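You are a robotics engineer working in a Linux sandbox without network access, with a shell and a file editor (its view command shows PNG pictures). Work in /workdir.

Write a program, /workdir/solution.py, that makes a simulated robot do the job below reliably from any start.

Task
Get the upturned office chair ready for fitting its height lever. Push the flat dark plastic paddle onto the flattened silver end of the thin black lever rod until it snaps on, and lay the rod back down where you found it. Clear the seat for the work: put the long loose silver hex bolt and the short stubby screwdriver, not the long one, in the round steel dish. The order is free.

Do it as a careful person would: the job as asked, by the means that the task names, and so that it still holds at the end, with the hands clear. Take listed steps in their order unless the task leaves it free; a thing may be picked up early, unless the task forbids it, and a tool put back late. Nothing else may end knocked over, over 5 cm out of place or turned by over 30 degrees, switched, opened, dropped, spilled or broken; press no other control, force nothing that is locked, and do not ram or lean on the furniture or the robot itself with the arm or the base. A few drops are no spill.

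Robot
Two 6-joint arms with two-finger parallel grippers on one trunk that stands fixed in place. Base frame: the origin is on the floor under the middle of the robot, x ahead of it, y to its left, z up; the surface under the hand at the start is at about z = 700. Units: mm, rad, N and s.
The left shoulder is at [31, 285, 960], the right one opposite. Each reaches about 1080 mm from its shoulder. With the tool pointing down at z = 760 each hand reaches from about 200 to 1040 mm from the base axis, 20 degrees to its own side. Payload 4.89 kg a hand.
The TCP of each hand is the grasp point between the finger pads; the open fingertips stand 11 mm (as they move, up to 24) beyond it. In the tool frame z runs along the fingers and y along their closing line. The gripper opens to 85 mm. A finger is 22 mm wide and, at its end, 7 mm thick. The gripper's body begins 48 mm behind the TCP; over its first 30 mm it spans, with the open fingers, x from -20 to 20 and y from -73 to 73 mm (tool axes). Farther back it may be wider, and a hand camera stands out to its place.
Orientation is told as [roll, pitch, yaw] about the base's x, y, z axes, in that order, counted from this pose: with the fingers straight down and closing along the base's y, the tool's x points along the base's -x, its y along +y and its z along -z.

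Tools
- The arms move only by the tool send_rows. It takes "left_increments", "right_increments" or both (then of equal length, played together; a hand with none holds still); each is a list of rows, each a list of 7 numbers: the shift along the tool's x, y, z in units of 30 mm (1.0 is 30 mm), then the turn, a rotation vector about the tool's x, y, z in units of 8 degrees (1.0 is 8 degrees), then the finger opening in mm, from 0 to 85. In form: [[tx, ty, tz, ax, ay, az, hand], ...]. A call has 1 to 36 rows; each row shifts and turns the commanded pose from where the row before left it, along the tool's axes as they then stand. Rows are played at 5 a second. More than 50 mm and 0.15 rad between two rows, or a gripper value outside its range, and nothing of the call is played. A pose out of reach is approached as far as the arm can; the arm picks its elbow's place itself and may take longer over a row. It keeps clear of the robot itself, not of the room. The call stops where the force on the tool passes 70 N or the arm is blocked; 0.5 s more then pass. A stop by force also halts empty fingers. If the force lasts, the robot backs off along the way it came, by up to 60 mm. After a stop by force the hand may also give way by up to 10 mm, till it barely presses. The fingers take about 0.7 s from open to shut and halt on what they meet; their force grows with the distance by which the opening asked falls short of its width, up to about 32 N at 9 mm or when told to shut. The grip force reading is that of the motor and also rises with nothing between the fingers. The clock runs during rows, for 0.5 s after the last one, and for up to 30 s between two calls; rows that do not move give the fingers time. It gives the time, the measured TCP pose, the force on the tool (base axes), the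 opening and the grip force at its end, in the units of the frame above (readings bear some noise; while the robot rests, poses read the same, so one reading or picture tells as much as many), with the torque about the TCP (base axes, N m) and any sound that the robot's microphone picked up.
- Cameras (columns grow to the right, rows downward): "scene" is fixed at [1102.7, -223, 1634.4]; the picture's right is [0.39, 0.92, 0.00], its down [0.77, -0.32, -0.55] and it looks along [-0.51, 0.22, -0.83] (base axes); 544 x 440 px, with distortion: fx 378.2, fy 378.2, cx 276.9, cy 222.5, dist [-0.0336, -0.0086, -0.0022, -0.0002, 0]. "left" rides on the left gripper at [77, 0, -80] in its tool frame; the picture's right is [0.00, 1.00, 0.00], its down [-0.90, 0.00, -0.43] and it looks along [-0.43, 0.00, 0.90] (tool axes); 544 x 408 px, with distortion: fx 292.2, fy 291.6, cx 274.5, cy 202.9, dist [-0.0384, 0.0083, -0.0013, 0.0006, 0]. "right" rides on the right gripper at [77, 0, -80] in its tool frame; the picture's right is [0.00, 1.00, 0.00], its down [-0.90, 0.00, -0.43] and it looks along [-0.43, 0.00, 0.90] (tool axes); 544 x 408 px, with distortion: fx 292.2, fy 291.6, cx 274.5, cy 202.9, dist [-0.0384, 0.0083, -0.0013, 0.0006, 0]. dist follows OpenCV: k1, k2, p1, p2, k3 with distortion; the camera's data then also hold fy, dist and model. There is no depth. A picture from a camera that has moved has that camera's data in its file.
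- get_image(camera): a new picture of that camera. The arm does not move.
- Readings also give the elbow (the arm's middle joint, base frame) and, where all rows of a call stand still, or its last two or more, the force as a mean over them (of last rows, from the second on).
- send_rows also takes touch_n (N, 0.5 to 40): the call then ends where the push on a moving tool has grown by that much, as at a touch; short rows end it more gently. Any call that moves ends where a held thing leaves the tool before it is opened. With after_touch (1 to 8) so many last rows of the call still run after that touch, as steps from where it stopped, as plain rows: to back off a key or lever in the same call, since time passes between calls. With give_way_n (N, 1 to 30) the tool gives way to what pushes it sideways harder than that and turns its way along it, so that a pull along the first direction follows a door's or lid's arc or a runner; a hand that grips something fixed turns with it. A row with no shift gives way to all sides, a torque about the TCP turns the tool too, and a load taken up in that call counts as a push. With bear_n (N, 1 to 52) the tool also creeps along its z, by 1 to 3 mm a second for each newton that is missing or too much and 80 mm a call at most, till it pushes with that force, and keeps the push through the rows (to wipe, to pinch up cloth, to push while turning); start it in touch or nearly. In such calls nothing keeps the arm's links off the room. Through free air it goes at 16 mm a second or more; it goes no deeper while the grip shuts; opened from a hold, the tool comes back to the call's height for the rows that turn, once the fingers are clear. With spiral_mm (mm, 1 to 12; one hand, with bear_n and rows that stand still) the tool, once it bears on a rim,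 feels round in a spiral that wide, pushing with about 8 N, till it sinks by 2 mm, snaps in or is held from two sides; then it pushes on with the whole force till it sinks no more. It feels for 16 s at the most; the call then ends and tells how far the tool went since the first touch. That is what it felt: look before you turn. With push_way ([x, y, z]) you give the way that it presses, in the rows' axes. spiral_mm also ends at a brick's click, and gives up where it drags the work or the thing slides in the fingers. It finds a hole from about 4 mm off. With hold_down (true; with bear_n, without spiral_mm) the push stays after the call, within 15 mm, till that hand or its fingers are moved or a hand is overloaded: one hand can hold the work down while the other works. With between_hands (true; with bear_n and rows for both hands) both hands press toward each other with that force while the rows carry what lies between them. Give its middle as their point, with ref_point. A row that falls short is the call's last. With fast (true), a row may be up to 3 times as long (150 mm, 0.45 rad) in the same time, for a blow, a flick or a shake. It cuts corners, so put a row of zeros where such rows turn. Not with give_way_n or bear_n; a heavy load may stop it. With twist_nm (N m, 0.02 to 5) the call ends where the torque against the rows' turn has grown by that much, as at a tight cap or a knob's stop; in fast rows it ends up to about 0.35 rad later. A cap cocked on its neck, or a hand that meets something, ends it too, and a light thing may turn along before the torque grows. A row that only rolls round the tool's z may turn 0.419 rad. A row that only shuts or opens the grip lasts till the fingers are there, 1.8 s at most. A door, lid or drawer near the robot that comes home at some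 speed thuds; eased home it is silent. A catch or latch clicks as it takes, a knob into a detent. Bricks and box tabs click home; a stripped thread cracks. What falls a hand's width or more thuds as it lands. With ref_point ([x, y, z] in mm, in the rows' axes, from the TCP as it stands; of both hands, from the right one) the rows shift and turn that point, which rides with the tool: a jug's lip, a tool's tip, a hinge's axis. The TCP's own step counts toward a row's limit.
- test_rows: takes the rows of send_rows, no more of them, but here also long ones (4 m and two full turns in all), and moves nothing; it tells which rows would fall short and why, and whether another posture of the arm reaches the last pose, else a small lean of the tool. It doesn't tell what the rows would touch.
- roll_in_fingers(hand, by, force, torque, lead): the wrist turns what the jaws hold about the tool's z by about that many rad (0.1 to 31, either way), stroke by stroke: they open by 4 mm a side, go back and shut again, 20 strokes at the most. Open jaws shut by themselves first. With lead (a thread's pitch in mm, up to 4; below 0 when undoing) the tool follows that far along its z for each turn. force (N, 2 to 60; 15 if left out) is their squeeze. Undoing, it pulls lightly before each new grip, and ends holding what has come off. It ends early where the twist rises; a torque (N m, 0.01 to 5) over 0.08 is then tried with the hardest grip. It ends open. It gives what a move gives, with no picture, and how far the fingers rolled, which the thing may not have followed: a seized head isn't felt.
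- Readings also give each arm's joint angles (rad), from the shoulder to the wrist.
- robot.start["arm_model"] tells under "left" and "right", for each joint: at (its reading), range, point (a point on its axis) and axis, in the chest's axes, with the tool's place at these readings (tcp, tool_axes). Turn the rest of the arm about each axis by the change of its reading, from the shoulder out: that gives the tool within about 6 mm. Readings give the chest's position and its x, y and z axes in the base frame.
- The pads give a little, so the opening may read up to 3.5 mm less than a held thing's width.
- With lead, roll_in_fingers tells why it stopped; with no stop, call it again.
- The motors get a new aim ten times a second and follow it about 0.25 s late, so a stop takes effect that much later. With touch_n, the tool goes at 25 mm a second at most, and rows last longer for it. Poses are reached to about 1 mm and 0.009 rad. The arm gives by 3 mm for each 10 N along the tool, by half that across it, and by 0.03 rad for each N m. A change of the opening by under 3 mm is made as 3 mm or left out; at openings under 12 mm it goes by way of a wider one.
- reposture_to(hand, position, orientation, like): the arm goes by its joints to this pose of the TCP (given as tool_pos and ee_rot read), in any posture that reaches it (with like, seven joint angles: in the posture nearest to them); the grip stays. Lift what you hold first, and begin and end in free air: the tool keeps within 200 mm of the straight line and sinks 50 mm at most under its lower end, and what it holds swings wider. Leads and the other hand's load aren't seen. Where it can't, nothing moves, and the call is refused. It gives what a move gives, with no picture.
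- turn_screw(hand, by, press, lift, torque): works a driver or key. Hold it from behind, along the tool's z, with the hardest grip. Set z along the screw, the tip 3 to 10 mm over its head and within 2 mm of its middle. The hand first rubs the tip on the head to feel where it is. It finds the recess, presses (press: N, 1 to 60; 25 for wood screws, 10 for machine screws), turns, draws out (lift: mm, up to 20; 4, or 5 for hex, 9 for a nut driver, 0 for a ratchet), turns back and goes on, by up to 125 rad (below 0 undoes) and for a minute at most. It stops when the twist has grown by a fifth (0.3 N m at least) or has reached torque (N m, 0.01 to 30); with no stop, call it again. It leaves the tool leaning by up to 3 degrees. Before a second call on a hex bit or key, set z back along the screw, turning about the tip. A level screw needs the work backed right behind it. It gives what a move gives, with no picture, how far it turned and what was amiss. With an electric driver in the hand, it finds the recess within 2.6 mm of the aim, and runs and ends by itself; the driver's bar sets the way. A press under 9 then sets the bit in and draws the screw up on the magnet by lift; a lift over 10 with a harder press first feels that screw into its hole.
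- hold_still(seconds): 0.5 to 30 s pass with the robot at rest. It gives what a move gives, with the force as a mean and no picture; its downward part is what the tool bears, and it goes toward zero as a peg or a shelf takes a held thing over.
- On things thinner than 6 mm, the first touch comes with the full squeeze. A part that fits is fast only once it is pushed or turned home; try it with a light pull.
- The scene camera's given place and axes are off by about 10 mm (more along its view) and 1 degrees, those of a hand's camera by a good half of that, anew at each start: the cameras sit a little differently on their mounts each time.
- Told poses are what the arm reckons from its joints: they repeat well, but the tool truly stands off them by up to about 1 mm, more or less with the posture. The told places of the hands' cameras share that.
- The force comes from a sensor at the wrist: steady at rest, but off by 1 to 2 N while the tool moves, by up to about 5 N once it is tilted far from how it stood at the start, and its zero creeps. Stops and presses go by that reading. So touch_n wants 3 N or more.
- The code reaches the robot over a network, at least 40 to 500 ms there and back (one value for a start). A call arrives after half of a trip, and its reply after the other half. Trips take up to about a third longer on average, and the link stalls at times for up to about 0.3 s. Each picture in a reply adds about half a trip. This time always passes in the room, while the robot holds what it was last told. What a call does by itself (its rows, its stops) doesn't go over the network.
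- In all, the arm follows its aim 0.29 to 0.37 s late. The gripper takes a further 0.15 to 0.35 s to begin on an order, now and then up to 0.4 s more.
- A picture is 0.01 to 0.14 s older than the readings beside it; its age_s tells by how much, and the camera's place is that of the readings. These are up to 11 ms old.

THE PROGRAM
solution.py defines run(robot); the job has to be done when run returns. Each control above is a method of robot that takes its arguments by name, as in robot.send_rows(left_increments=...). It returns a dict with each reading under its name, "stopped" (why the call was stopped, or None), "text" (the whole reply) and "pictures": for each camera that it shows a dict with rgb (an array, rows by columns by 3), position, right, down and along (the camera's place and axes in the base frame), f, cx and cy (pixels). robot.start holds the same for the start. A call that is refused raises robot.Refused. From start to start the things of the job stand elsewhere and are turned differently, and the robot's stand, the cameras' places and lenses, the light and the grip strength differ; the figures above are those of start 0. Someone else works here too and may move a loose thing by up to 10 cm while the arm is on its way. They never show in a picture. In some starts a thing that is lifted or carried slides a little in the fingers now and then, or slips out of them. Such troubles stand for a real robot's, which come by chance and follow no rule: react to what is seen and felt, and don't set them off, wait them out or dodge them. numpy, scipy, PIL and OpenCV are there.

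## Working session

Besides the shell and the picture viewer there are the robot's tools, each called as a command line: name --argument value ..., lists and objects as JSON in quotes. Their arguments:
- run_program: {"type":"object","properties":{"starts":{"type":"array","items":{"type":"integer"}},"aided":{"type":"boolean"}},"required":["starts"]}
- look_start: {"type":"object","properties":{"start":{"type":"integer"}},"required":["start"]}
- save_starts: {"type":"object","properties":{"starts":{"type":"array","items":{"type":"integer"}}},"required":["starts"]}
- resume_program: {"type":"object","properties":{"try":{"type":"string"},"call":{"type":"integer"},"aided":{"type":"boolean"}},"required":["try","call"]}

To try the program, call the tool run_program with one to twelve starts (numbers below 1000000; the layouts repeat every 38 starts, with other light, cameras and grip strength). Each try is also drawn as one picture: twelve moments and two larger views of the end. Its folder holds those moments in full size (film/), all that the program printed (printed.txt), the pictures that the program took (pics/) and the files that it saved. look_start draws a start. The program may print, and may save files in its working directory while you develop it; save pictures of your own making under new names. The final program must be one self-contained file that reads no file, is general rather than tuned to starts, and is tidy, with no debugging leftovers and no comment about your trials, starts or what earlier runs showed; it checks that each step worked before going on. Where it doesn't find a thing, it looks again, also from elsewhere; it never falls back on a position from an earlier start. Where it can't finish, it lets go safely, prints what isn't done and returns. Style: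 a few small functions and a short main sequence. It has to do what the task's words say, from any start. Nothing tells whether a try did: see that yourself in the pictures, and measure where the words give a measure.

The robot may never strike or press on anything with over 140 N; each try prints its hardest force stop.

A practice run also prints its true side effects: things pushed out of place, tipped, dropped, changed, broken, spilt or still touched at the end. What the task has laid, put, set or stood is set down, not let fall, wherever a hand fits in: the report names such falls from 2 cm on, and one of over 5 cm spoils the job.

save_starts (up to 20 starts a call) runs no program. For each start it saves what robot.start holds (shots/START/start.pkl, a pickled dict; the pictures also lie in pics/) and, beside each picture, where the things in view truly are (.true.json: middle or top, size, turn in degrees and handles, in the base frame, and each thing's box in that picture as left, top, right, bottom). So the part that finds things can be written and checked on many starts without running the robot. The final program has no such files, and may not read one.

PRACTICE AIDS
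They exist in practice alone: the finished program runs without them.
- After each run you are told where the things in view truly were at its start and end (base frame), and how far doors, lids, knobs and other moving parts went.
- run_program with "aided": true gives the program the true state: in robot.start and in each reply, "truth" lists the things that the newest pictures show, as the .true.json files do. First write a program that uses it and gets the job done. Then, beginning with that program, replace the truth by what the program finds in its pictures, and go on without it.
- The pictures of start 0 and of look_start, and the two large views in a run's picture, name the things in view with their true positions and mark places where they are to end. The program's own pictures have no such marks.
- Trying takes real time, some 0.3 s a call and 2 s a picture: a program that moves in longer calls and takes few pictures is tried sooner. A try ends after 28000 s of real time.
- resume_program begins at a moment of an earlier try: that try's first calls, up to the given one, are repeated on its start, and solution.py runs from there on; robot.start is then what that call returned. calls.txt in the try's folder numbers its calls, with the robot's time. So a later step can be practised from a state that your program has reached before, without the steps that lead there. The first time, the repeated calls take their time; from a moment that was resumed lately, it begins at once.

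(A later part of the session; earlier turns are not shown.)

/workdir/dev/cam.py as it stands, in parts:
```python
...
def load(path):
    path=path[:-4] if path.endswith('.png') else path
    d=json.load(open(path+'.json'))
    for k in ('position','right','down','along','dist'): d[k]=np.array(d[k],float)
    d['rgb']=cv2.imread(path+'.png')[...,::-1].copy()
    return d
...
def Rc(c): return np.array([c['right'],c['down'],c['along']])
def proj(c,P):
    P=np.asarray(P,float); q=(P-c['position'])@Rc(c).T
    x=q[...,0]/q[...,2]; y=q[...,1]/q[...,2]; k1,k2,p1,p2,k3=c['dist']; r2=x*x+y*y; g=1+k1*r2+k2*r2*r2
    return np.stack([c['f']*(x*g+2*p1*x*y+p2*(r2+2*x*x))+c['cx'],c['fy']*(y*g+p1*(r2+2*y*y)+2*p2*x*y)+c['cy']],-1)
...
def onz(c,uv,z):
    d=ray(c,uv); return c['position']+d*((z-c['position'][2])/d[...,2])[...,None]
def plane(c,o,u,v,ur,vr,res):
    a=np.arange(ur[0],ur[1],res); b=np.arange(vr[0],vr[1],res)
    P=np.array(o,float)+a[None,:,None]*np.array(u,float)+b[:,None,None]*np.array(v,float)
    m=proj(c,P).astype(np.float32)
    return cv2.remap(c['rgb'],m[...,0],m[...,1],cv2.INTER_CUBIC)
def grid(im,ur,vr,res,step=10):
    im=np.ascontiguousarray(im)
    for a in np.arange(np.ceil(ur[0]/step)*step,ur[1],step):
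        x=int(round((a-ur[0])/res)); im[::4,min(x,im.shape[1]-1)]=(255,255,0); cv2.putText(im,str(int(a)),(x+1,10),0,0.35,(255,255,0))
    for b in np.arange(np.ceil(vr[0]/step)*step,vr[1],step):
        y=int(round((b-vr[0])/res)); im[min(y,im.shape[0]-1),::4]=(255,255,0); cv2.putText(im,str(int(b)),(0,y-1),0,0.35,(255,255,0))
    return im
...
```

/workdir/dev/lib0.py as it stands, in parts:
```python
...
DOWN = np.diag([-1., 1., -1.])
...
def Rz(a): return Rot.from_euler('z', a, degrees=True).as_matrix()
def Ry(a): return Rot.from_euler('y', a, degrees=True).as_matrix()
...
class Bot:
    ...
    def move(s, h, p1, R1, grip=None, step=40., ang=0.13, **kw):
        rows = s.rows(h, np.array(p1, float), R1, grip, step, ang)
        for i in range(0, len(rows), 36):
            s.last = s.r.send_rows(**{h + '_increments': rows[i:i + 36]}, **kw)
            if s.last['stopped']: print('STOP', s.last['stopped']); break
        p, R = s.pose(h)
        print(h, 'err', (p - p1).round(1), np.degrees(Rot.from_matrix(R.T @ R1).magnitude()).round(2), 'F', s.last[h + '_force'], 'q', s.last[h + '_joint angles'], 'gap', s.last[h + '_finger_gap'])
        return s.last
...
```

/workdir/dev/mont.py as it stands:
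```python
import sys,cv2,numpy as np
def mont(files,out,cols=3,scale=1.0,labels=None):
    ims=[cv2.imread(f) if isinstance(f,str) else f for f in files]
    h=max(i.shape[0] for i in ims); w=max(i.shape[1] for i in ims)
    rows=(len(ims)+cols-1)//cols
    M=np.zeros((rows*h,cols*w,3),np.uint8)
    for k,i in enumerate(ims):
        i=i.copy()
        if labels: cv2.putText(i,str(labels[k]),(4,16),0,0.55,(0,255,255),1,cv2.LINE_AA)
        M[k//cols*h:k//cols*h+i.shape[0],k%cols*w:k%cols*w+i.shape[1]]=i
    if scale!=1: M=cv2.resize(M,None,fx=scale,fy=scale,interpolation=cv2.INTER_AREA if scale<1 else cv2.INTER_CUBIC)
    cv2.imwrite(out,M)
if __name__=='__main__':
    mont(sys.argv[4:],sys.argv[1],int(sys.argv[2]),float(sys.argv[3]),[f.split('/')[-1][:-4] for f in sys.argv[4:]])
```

View /workdir/v/a.png

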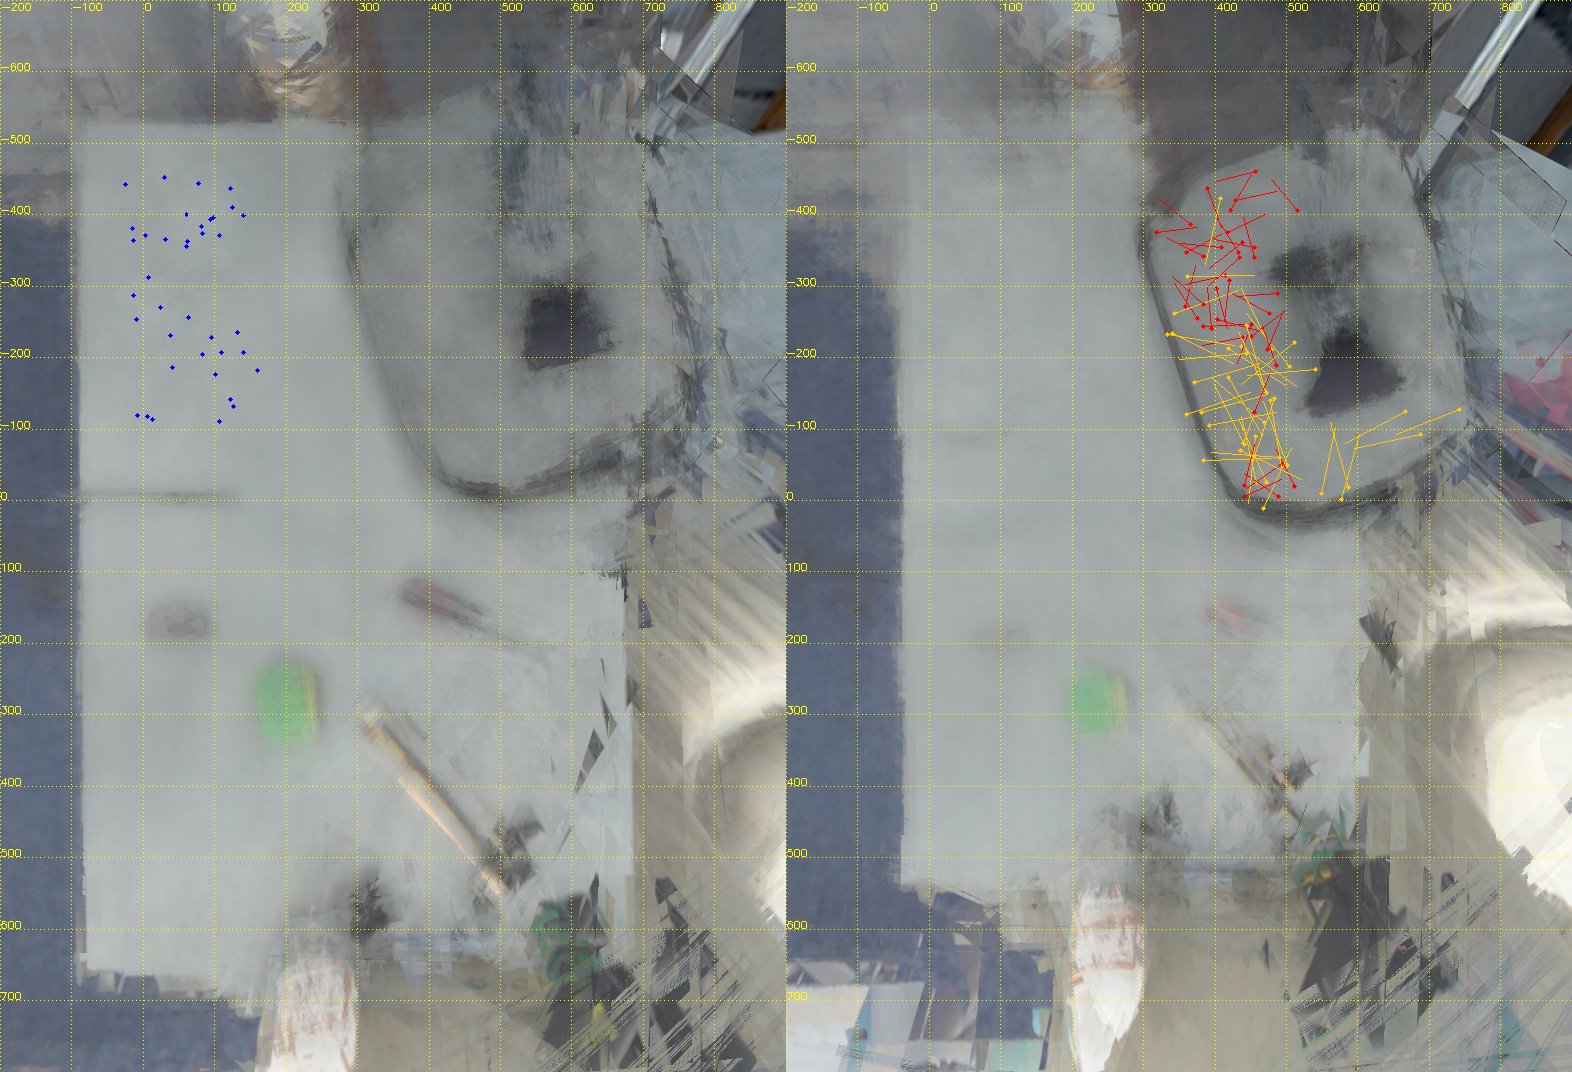

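```bash
cd /workdir; cat > dev/e2.py <<'E'
def run(robot):
    b = Bot(robot)
    def ori(yaw, tilt, roll=0): return Rz(yaw) @ Ry(-tilt) @ Rz(roll) @ DOWN
    def shot(h, p, R):
        b.move(h, np.array(p, float), R); robot.get_image(camera=h)
    b.move('right', [480, -400, 1000], DOWN)
    b.move('left', [450, 250, 1000], DOWN)
    shot('left', [480, 150, 900], ori(0, -15))
    shot('left', [520, 100, 850], ori(60, 0))
    shot('left', [520, 200, 850], ori(-60, 0))
    shot('left', [480, 150, 800], ori(0, 15))
    shot('left', [600, 250, 900], ori(0, 20))
    shot('left', [620, 200, 1000], ori(0, 65))
    shot('left', [620, 200, 1130], ori(0, 65))
    shot('left', [660, 480, 1130], ori(-35, 65))
    shot('left', [700, 480, 920], ori(-35, 65))
    shot('left', [760, 420, 880], ori(-35, 40))
    shot('left', [760, 200, 880], ori(0, 40))
    b.move('left', [500, 300, 900], ori(0, 10))
    b.move('left', [450, 400, 900], ori(0, 0))
    shot('right', [520, -200, 900], ori(0, -15))
    shot('right', [520, -150, 850], ori(60, 0))
    shot('right', [520, -100, 850], ori(-60, 0))
    shot('right', [480, -150, 800], ori(0, 15))
    shot('right', [640, -150, 1130], ori(40, 65))
    shot('right', [700, -150, 920], ori(40, 65))
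    shot('right', [800, -50, 880], ori(40, 40))
    shot('right', [920, -130, 880], ori(60, 45))
    shot('right', [920, -150, 900], ori(70, 65))
    robot.get_image(camera='scene')
E
cat dev/lib0.py dev/e2.py > solution.py
```

```text
(no output)
```

run_program --starts '[25]' --aided true

```text
start 25: the program ran to its end; ended at 59 s after 45 calls; force stops 0; side effects: none; picture: runs/005_start25/film.png
truly, at the start (base frame, mm): height lever rod middle [436.0, -74.0, 708.0], turned -90.0 degrees; hex bolt middle [850.0, 170.0, 779.0], turned -177.0 degrees; steel parts dish middle [497.0, 281.0, 721.0], turned -21.0 degrees; stubby screwdriver middle [1011.0, -11.0, 786.0], turned -75.0 degrees; castor middle [743.0, 240.0, 1229.0], turned -90.0 degrees; sponge middle [645.0, -360.0, 716.0]; third castor wheel middle [743.0, 237.0, 1245.0], turned to -0.0 degrees (shut 0.0, open 360.0); worn castor middle [841.0, -74.0, 1229.0], turned -90.0 degrees; worn castor wheel middle [841.0, -77.0, 1245.0], turned to -0.0 degrees (shut 0.0, open 360.0); cross-head screwdriver middle [903.0, -244.0, 711.0], turned -22.0 degrees; lever paddle middle [491.0, -250.0, 707.0], turned -90.0 degrees; spare castor middle [774.0, -634.0, 724.0], turned -60.0 degrees; spare castor wheel middle [762.0, -645.0, 724.0], turned to -0.0 degrees (shut 0.0, open 360.0); hammer middle [855.0, -485.0, 716.0], turned -49.0 degrees
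truly, at the end (base frame, mm): height lever rod middle [436.0, -74.0, 708.0], turned -90.0 degrees; hex bolt middle [850.0, 170.0, 779.0], turned -177.0 degrees; steel parts dish middle [497.0, 281.0, 721.0], turned -21.0 degrees; stubby screwdriver middle [1011.0, -11.0, 786.0], turned -75.0 degrees; raised staple middle [973.0, -47.0, 772.0], slid to 0.0 (shut 0.0, open 4.0); cross-head screwdriver middle [903.0, -244.0, 711.0], turned -22.0 degrees; near right plate screw middle [960.0, 53.0, 767.0], turned -75.0 degrees; lever keeper screw middle [966.0, 136.0, 792.0], turned to 0.0 degrees (shut 0.0, open 1080.0); keeper tab washer middle [969.0, 139.0, 789.0], turned to -0.0 degrees (shut 0.0, open 180.0); far right plate screw middle [1107.0, 94.0, 767.0], turned -75.0 degrees; worn castor middle [841.0, -74.0, 1229.0], turned -90.0 degrees; gas lift socket middle [1000.0, 193.0, 849.0], turned to -0.0 degrees (shut 0.0, open 12.0); worn castor wheel middle [841.0, -77.0, 1245.0], turned to -0.0 degrees (shut 0.0, open 360.0); tilt mechanism middle [1007.0, 170.0, 793.0], turned -75.0 degrees; upturned chair seat middle [971.0, 179.0, 735.0], turned -75.0 degrees; gas lift column middle [1008.0, 165.0, 1090.0], slid to 69.2 (shut 0.0, open 100.0)
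truly, parts that move: third castor wheel turns from 0 (shut) to 360 (open) degrees: -0 at the start, -0 to -0 on the way, -0 at the end; worn castor wheel turns from 0 (shut) to 360 (open) degrees: -0 at the start, -0 to -0 on the way, -0 at the end; spare castor wheel turns from 0 (shut) to 360 (open) degrees: -0 at the start, -0 to -0 on the way, -0 at the end; tool drawer slides from 0 (shut) to 330 (open) mm: 0 at the start, 0 to 0 on the way, 0 at the end; tilt tension knob turns from 0 (shut) to 2160 (open) degrees: 720 at the start, 720 to 720 on the way, 720 at the end; gas lift socket turns from 0 (shut) to 12 (open) degrees: -0 at the start, -0 to -0 on the way, -0 at the end; lever keeper screw turns from 0 (shut) to 1080 (open) degrees: 0 at the start, 0 to 0 on the way, 0 at the end; keeper tab washer turns from 0 (shut) to 180 (open) degrees: -0 at the start, -0 to -0 on the way, -0 at the end
.6 0.2 0.1] 0.16 F [0.3, -0.6, 0.7] q [0.089, -0.15, 0.0, 2.08, 1.934, 1.569, 0.087] gap 85.0
left err [-1.5 -0.3 -0.3] 0.52 F [0.2, 1.6, -0.9] q [0.271, 0.264, 0.0, 1.878, 1.883, 1.51, 0.262] gap 85.0
left err [1.  0.  0.6] 0.36 F [0.0, 0.2, -0.1] q [0.363, 0.372, 0.0, 1.936, 2.307, 1.566, 1.414] gap 85.0
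left err [ 0.3  0.8 -0.1] 0.2 F [-0.2, -0.4, 0.5] q [0.178, 0.272, 0.0, 2.084, 2.36, 1.569, -0.873] gap 85.0
left err [-0.4 -0.1 -0.4] 0.17 F [0.9, -0.2, 1.2] q [0.344, 0.363, 0.0, 2.304, 2.915, 1.658, 0.335] gap 85.0
left err [-0.3  0.2  0.9] 0.48 F [1.6, -0.1, 1.9] q [0.075, 0.236, 0.0, 2.124, 2.704, 1.59, 0.068] gap 85.0
left err [ 0.7 -1.2 -0.7] 0.32 F [2.0, -2.6, 2.2] q [0.243, 0.374, 0.0, 2.272, 3.77, 1.794, 0.101] gap 85.0
left err [-0.8  0.5 -0.3] 0.28 F [2.4, -2.2, 2.6] q [0.239, 0.073, 0.0, 2.164, 3.363, 1.791, 0.099] gap 85.0
left err [ 0.3 -0.7 -0.6] 0.45 F [2.8, -2.5, 0.5] q [-0.712, 0.035, 0.0, 2.073, 2.588, 0.492, -1.031] gap 85.0
left err [-0.4  0.5  0.5] 0.42 F [2.2, -2.5, 0.0] q [-0.658, 0.55, 0.0, 2.14, 3.257, 0.531, -0.942] gap 85.0
left err [ 0.3  1.1 -0.2] 0.65 F [1.3, -1.5, 0.6] q [-0.389, 0.545, 0.0, 1.894, 2.861, 0.998, -0.864] gap 85.0
left err [-0.7 -0.7 -1.3] 0.61 F [1.1, -0.7, 2.4] q [0.155, 0.625, 0.0, 1.841, 3.166, 1.676, 0.113] gap 85.0
left err [0.2 0.2 0.7] 0.28 F [0.9, -0.3, 0.2] q [-0.038, 0.01, 0.0, 2.297, 2.482, 1.56, -0.04] gap 85.0
left err [ 0.  -0.4  1.4] 0.29 F [0.0, -0.3, 0.5] q [-0.3, -0.101, 0.0, 2.328, 2.224, 1.567, -0.297] gap 85.0
right err [ 0.6 -1.5  0.8] 0.01 F [-0.5, -0.2, 0.3] q [0.157, 0.29, 0.0, 1.838, 1.869, 1.531, 0.152] gap 85.0
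right err [-0.7  1.   0. ] 0.17 F [0.3, -0.6, 0.6] q [0.279, 0.321, 0.0, 2.014, 2.332, 1.573, -0.768] gap 85.0
right err [ 1.  -0.3 -0.2] 0.19 F [-0.1, -1.1, 0.0] q [0.367, 0.374, 0.0, 1.939, 2.313, 1.571, 1.415] gap 85.0
right err [-0.5  0.1 -0.7] 0.17 F [0.7, -0.8, 0.5] q [0.342, 0.361, 0.0, 2.304, 2.915, 1.655, 0.328] gap 85.0
right err [-0.7 -1.2  1.2] 0.15 F [2.3, 2.9, -3.2] q [-0.016, 0.101, 0.0, 2.112, 3.231, 0.934, -0.349] gap 85.0
right err [ 0.6  0.2 -1.5] 0.22 F [2.3, 2.4, -2.0] q [-0.01, 0.667, 0.0, 2.065, 3.756, 0.937, -0.347] gap 85.0
right err [0.5 0.  0.1] 0.33 F [1.5, 0.9, -1.1] q [0.209, 0.759, 0.0, 1.543, 2.936, 1.264, -0.391] gap 85.0
right err [-1.2  0.1  0.5] 0.34 F [1.5, 2.2, -1.8] q [0.01, 0.956, 0.0, 1.147, 2.578, 0.918, -0.867] gap 85.0
right err [ 0.7 -0.7 -0.1] 0.4 F [1.3, 3.6, -2.8] q [-0.089, 1.037, 0.0, 1.136, 2.674, 0.506, -1.018] gap 85.0
```

```bash
cd /workdir; ls runs/005_start25/pics/*.png | xargs -n1 basename | tr '\n' ' '; F=($(ls runs/005_start25/pics/*_left.png | tail -7) $(ls runs/005_start25/pics/*_right.png | tail -5)); python3 dev/mont.py v/a.png 3 1 ${F[@]}
```

```text
000_left.png 000_right.png 000_scene.png 005_left.png 007_left.png 010_left.png 012_left.png 014_left.png 017_left.png 019_left.png 022_left.png 024_left.png 026_left.png 029_left.png 034_right.png 036_right.png 039_right.png 041_right.png 044_right.png 046_right.png 048_right.png 051_right.png 053_right.png 054_scene.png 
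```

View /workdir/v/a.png

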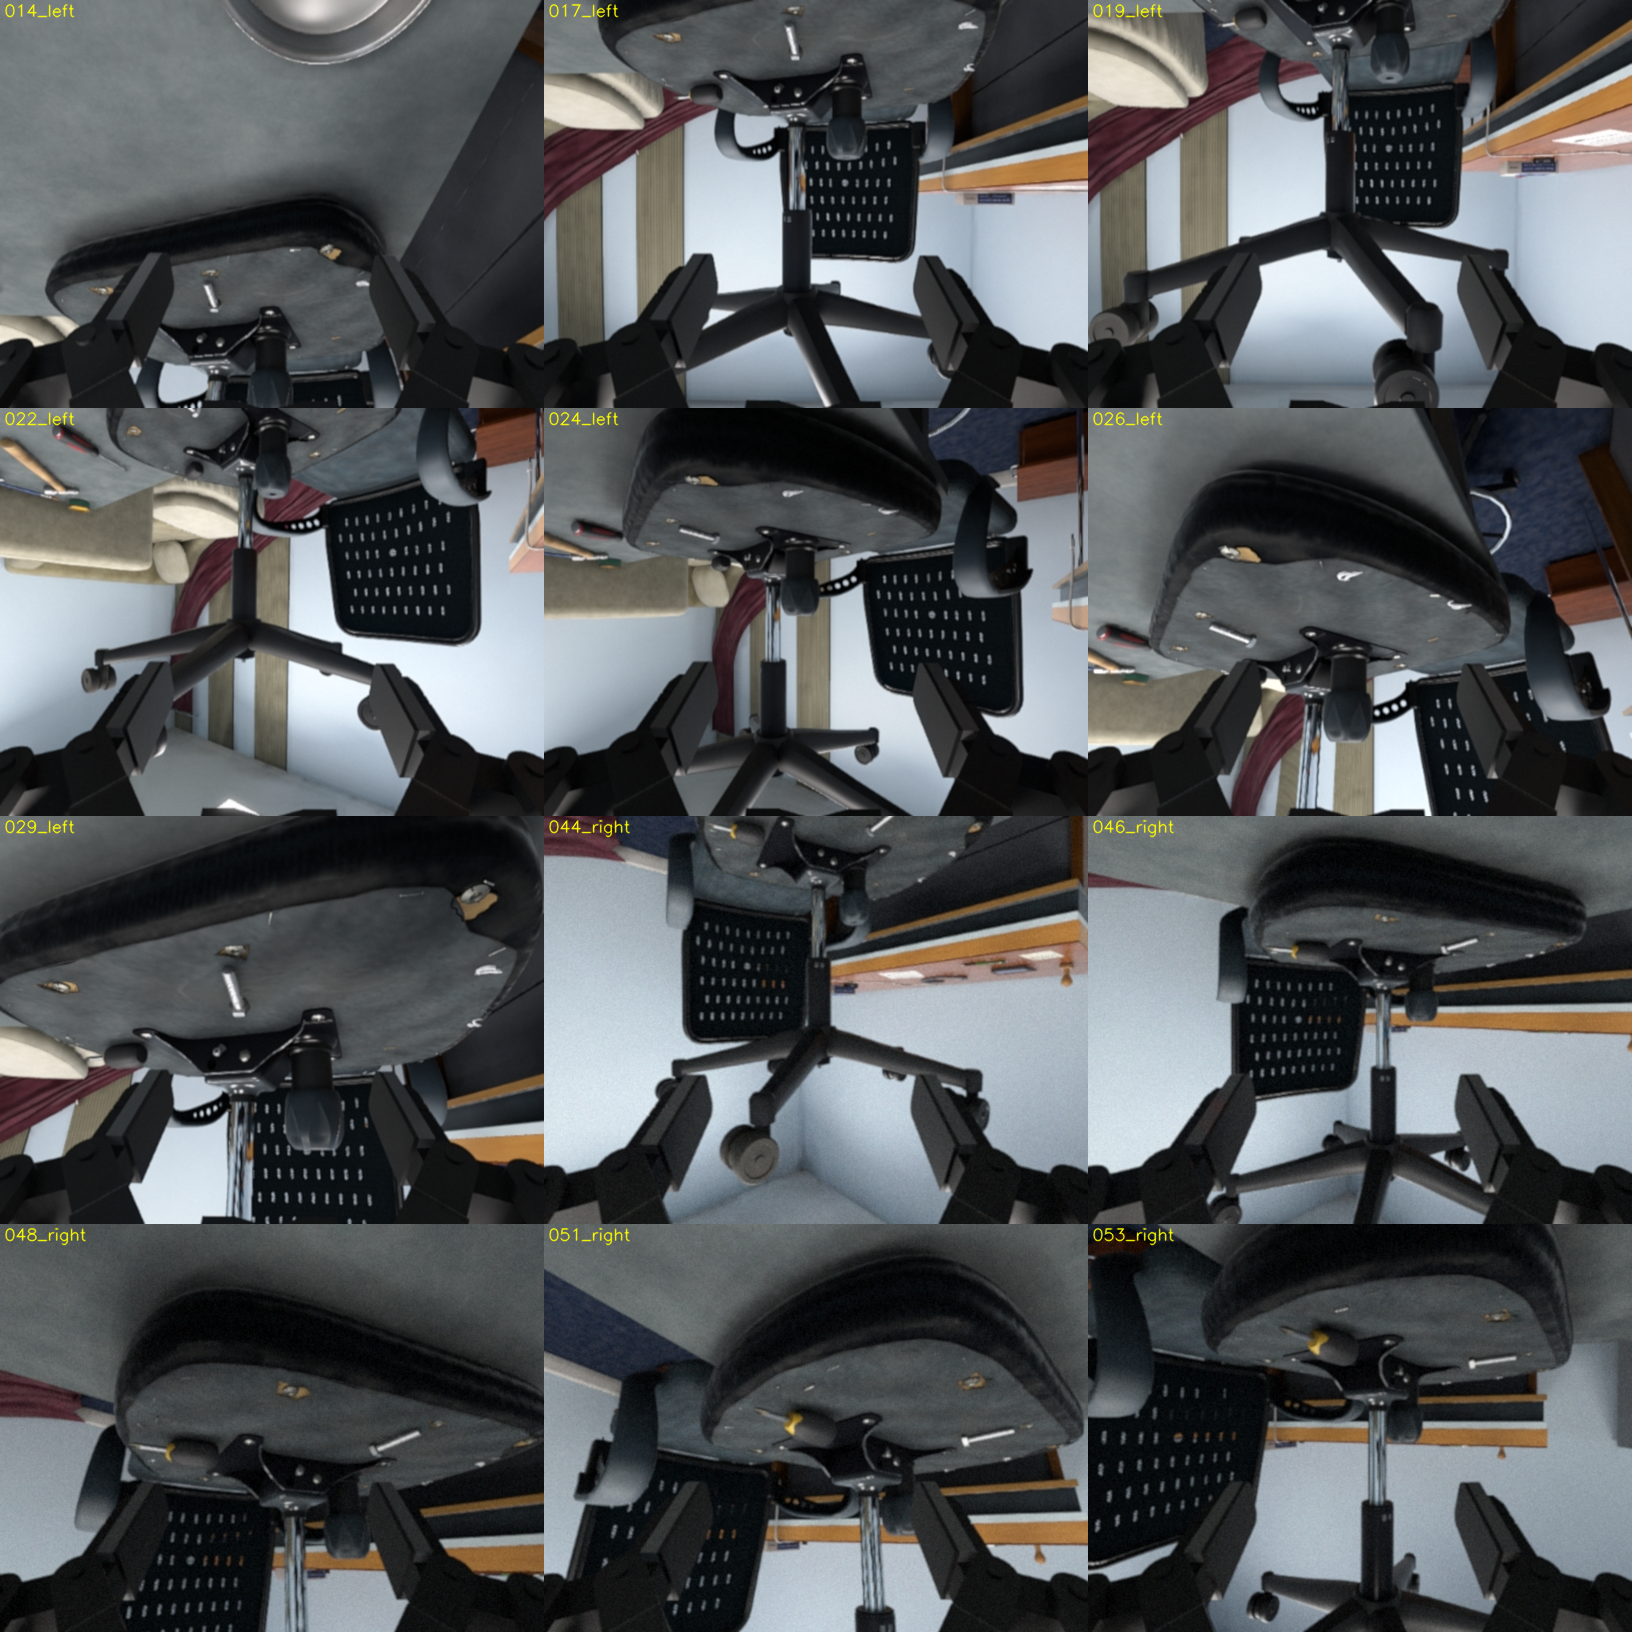

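```bash
cd /workdir; cat > dev/t.py <<'E'
import sys; sys.path.insert(0,'dev')
from cam import *; from mont import mont
R='runs/005_start25/pics/'
ims=[]
for f in ['005_left','007_left','010_left','012_left','034_right','036_right','039_right','041_right']:
    c=load(R+f)
    o=[500,150,700] if 'left' in f else [500,-150,700]
    im=plane(c,o,[1,0,0],[0,-1,0],(-200,200),(-200,200),1.0)
    g=np.log(im.astype(np.float32).mean(2)+5)
    hp=cv2.GaussianBlur(g,(0,0),1.5)-cv2.GaussianBlur(g,(0,0),8)
    ims.append(im[...,::-1]); ims.append(cv2.cvtColor(np.clip(128+hp*3000,0,255).astype(np.uint8),cv2.COLOR_GRAY2BGR))
mont(ims,'v/a.png',4)
E
python3 dev/t.py
```

```text
(no output)
```

View /workdir/v/a.png

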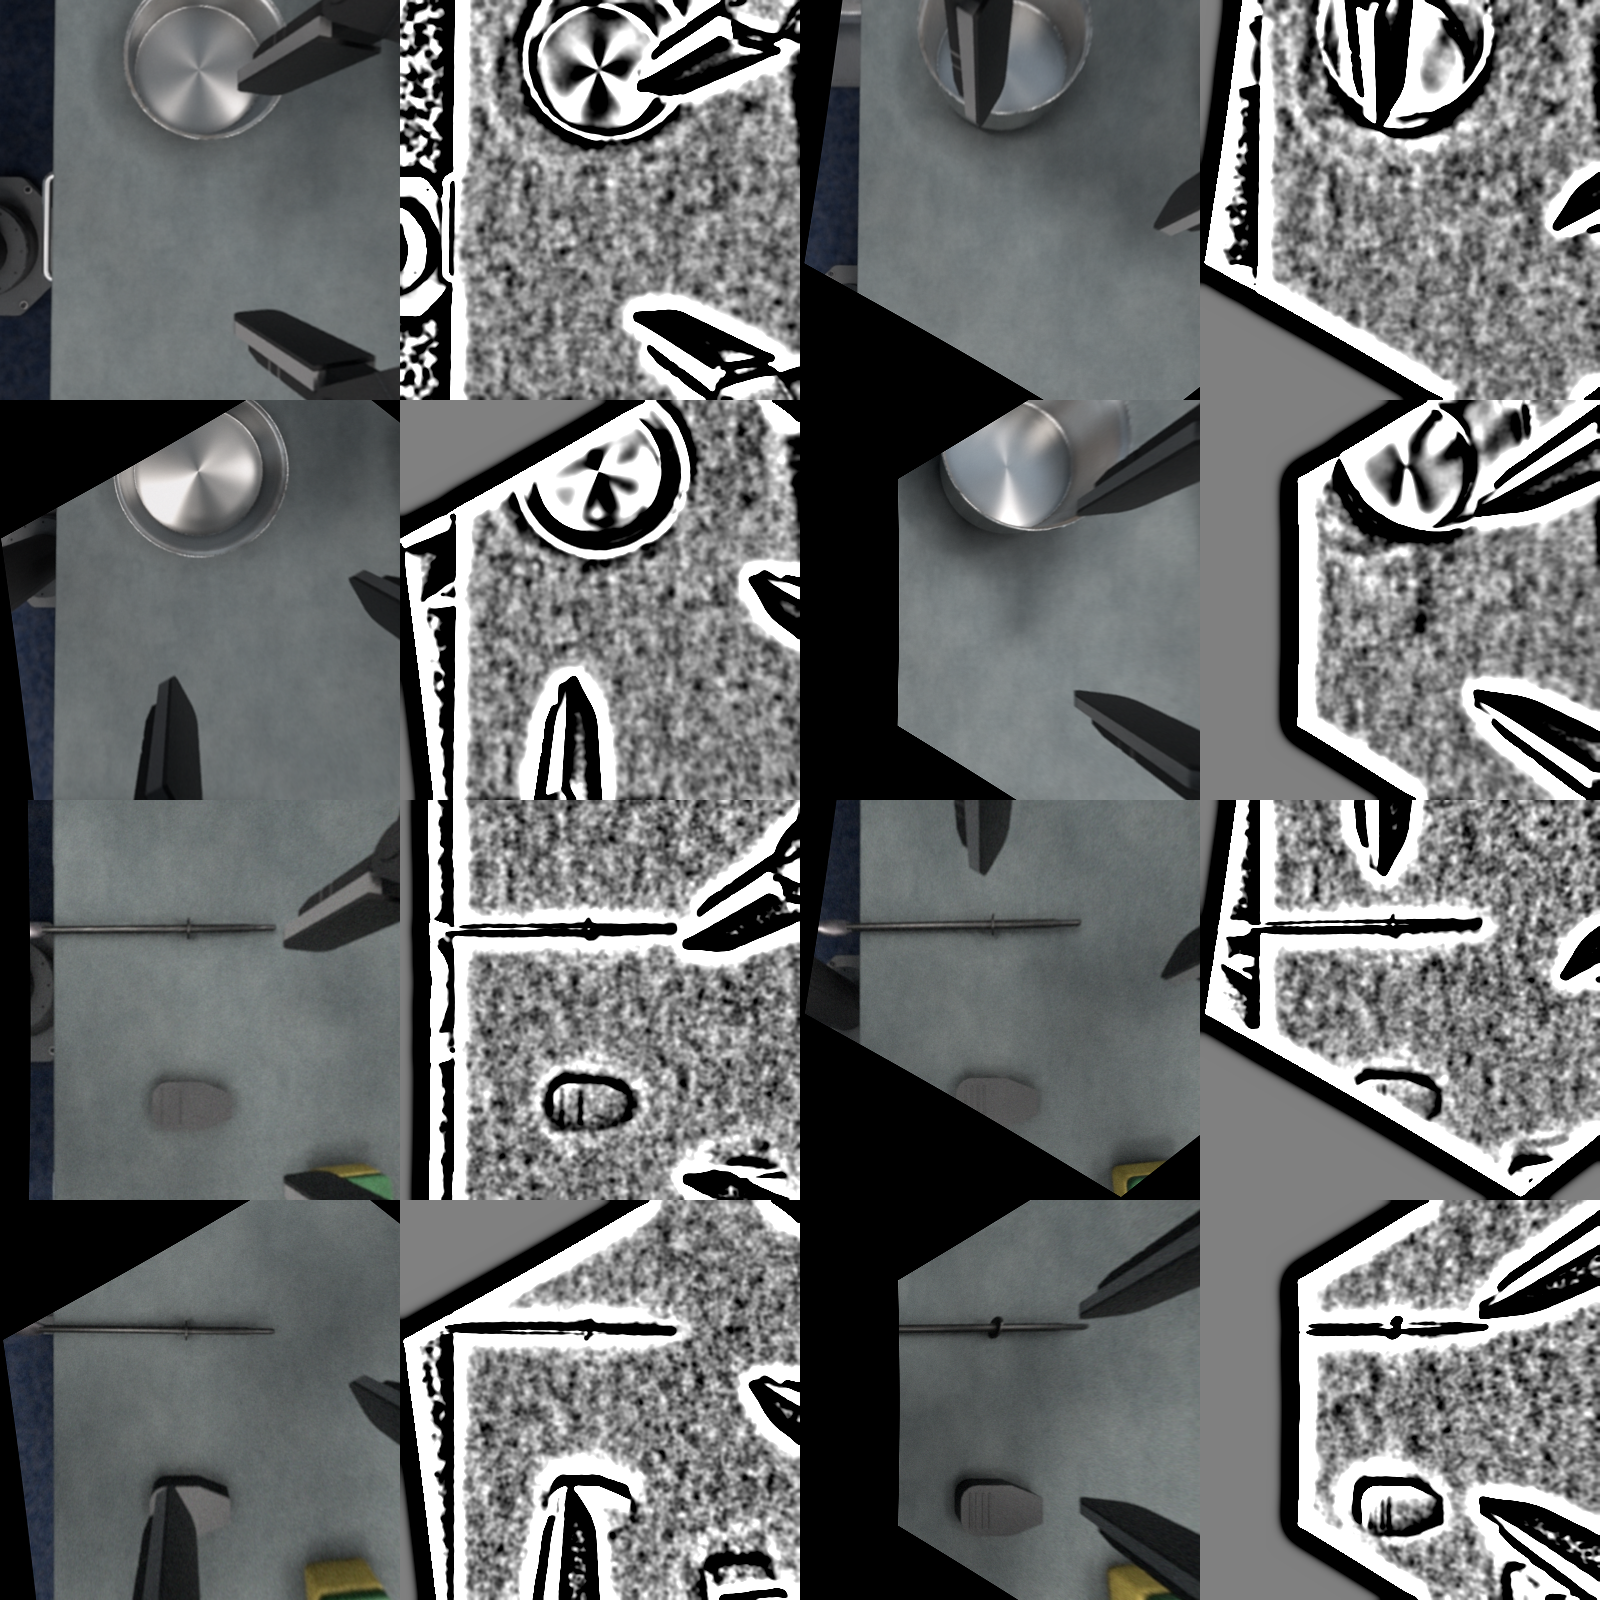

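```bash
cd /workdir; cat > dev/calib.py <<'E'
import sys; sys.path.insert(0,'/workdir/dev')
from cam import *
from scipy.optimize import least_squares
from scipy.spatial.transform import Rotation as Rot
import itertools
def corr(c,x):
    c=dict(c); R=Rc(c); c['position']=c['position']+x[:3]@R
    R=Rot.from_rotvec(x[3:6]).as_matrix()@R; c['right'],c['down'],c['along']=R; return c
def tex(c,o,z,h=220):
    im=plane(c,[o[0],o[1],z],[1,0,0],[0,1,0],(-h,h),(-h,h),1.0)
    g=np.log(im.astype(np.float32).mean(2)+5)
    hp=cv2.GaussianBlur(g,(0,0),1.2)-cv2.GaussianBlur(g,(0,0),6)
    bad=(np.abs(hp)>0.06)|(g<np.log(40))
    ok=cv2.erode((~bad).astype(np.uint8),np.ones((9,9)))
    return hp*ok,ok
def calib(cs,o,z=700.,h=220,verbose=True):
    x=np.zeros(7)
    for it,sr in enumerate((24,6)):
        cc=[corr(c,x) for c in cs]; T=[tex(c,o,z+x[6],h) for c in cc]; M=[]; w=24
        for i,j in itertools.combinations(range(len(cs)),2):
            a,b,sc=[],[],[]
            for v in range(w+sr,2*h-w-sr,24):
                for u in range(w+sr,2*h-w-sr,24):
                    if T[i][1][v-w:v+w+1,u-w:u+w+1].mean()<0.95 or T[j][1][v-w:v+w+1,u-w:u+w+1].mean()<0.95: continue
                    r=cv2.matchTemplate(T[j][0][v-w-sr:v+w+sr+1,u-w-sr:u+w+sr+1],T[i][0][v-w:v+w+1,u-w:u+w+1],cv2.TM_CCOEFF_NORMED)
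                    _,m,_,(px,py)=cv2.minMaxLoc(r)
                    if m<0.4 or min(px,py)==0 or max(px,py)==2*sr: continue
                    f=lambda l,c,r:0.5*(l-r)/(l-2*c+r)
                    d=np.array([px-sr+f(*r[py,px-1:px+2]),py-sr+f(*r[py-1:py+2,px])])
                    p=np.array([o[0]-h+u,o[1]-h+v,z+x[6]]); a.append(p); b.append(p+[*d,0]); sc.append(m)
            if a: M.append((i,j,proj(cc[i],a),proj(cc[j],b)))
            if verbose and it: print(i,j,len(a),np.round(np.mean(sc),2) if a else 0,end='; ')
        def res(x):
            cc=[corr(c,x) for c in cs]
            return np.concatenate([(onz(cc[i],a,z+x[6])-onz(cc[j],b,z+x[6]))[:,:2].ravel() for i,j,a,b in M]+[x/[5,5,5,.01,.01,.01,3]])
        s=least_squares(res,x,loss='soft_l1',f_scale=0.7,x_scale=[1,1,1,.003,.003,.003,1]); x=s.x
        if verbose: print('\n',x[:3].round(2),np.degrees(x[3:6]).round(2),x[6].round(2),'med',np.median(np.abs(s.fun)).round(2),len(s.fun)//2)
    return x
if __name__=='__main__':
    R='/workdir/runs/005_start25/pics/'
    xl=calib([load(R+f) for f in ['005_left','007_left','010_left','012_left']],[540,150])
    xr=calib([load(R+f) for f in ['034_right','036_right','039_right','041_right']],[540,-150])
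    np.save('/workdir/dev/x25.npy',[xl,xr])
    calib([load(R+f) for f in ['005_left','007_left','010_left','012_left','014_left']],[540,150])
    calib([load(R+f) for f in ['005_left','007_left','010_left']],[540,150])
E
time python3 dev/calib.py
```

```text
 [ 1.53  1.01 -8.93] [ 0.12 -0.09  0.42] -0.64 med 0.12 356
0 1 73 0.83; 0 2 61 0.87; 0 3 62 0.81; 1 2 92 0.81; 1 3 55 0.81; 2 3 42 0.8; 
 [ 1.52  1.04 -8.91] [ 0.12 -0.09  0.43] -0.65 med 0.12 388

 [ 3.87 -0.22 -7.04] [ 0.33  0.02 -0.19] -0.21 med 0.25 274
0 1 63 0.55; 0 2 59 0.51; 0 3 45 0.51; 1 2 53 0.51; 1 3 37 0.49; 2 3 27 0.5; 
 [ 3.83 -0.13 -7.12] [ 0.33  0.01 -0.15] -0.03 med 0.25 287

 [ 1.41  1.19 -8.39] [ 0.12 -0.11  0.56] -0.47 med 0.13 506
0 1 73 0.83; 0 2 60 0.87; 0 3 62 0.81; 0 4 38 0.86; 1 2 91 0.81; 1 3 55 0.81; 1 4 45 0.83; 2 3 41 0.8; 2 4 42 0.87; 3 4 34 0.84; 
 [ 1.42  1.2  -8.39] [ 0.11 -0.11  0.57] -0.49 med 0.13 544

 [ 1.12  1.53 -8.45] [ 0.12 -0.16  0.49] 0.26 med 0.11 203
0 1 73 0.83; 0 2 61 0.87; 1 2 92 0.81; 
 [ 1.12  1.82 -8.18] [ 0.11 -0.16  0.51] 0.7 med 0.1 229
real	0m2.768s
user	0m2.661s
sys	0m0.236s
```

```bash
cd /workdir; cat > dev/t.py <<'E'
import sys; sys.path.insert(0,'dev')
from calib import *; from mont import mont
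R='runs/005_start25/pics/'
X=np.load('dev/x25.npy')
L=lambda f:corr(load(R+f),X[0 if 'left' in f else 1])
a=np.radians(15.5); u=np.array([np.cos(a),np.sin(a),0]); v=np.array([-np.sin(a),np.cos(a),0])
ims=[]
for f in ['017_left','029_left','026_left','051_right']:
    ur=(-260,260);vr=(-280,280)
    ims.append(grid(gam(plane(L(f),[971,179,770],u,-v,ur,vr,0.7)),ur,vr,0.7,50)[...,::-1])
mont(ims,'v/a.png',2)
ims=[]
for f,ang in [('019_left',233.4),('022_left',233.4),('044_right',161.4),('046_right',161.4),('017_left',105.5),('048_right',105.5)]:
    a=np.radians(ang); u=np.array([np.cos(a),np.sin(a),0])
    ur=(-360,360);vr=(-1300,-740)
    if ang==105.5: ur=(-200,200); vr=(-1050,-740)
    res=(ur[1]-ur[0])/800
    ims.append(grid(gam(plane(L(f),[1008,165,0],u,[0,0,-1],ur,vr,res)),ur,vr,res,50)[...,::-1])
mont(ims,'v/b.png',2,0.9)
E
python3 dev/t.py
```

```text
(no output)
```

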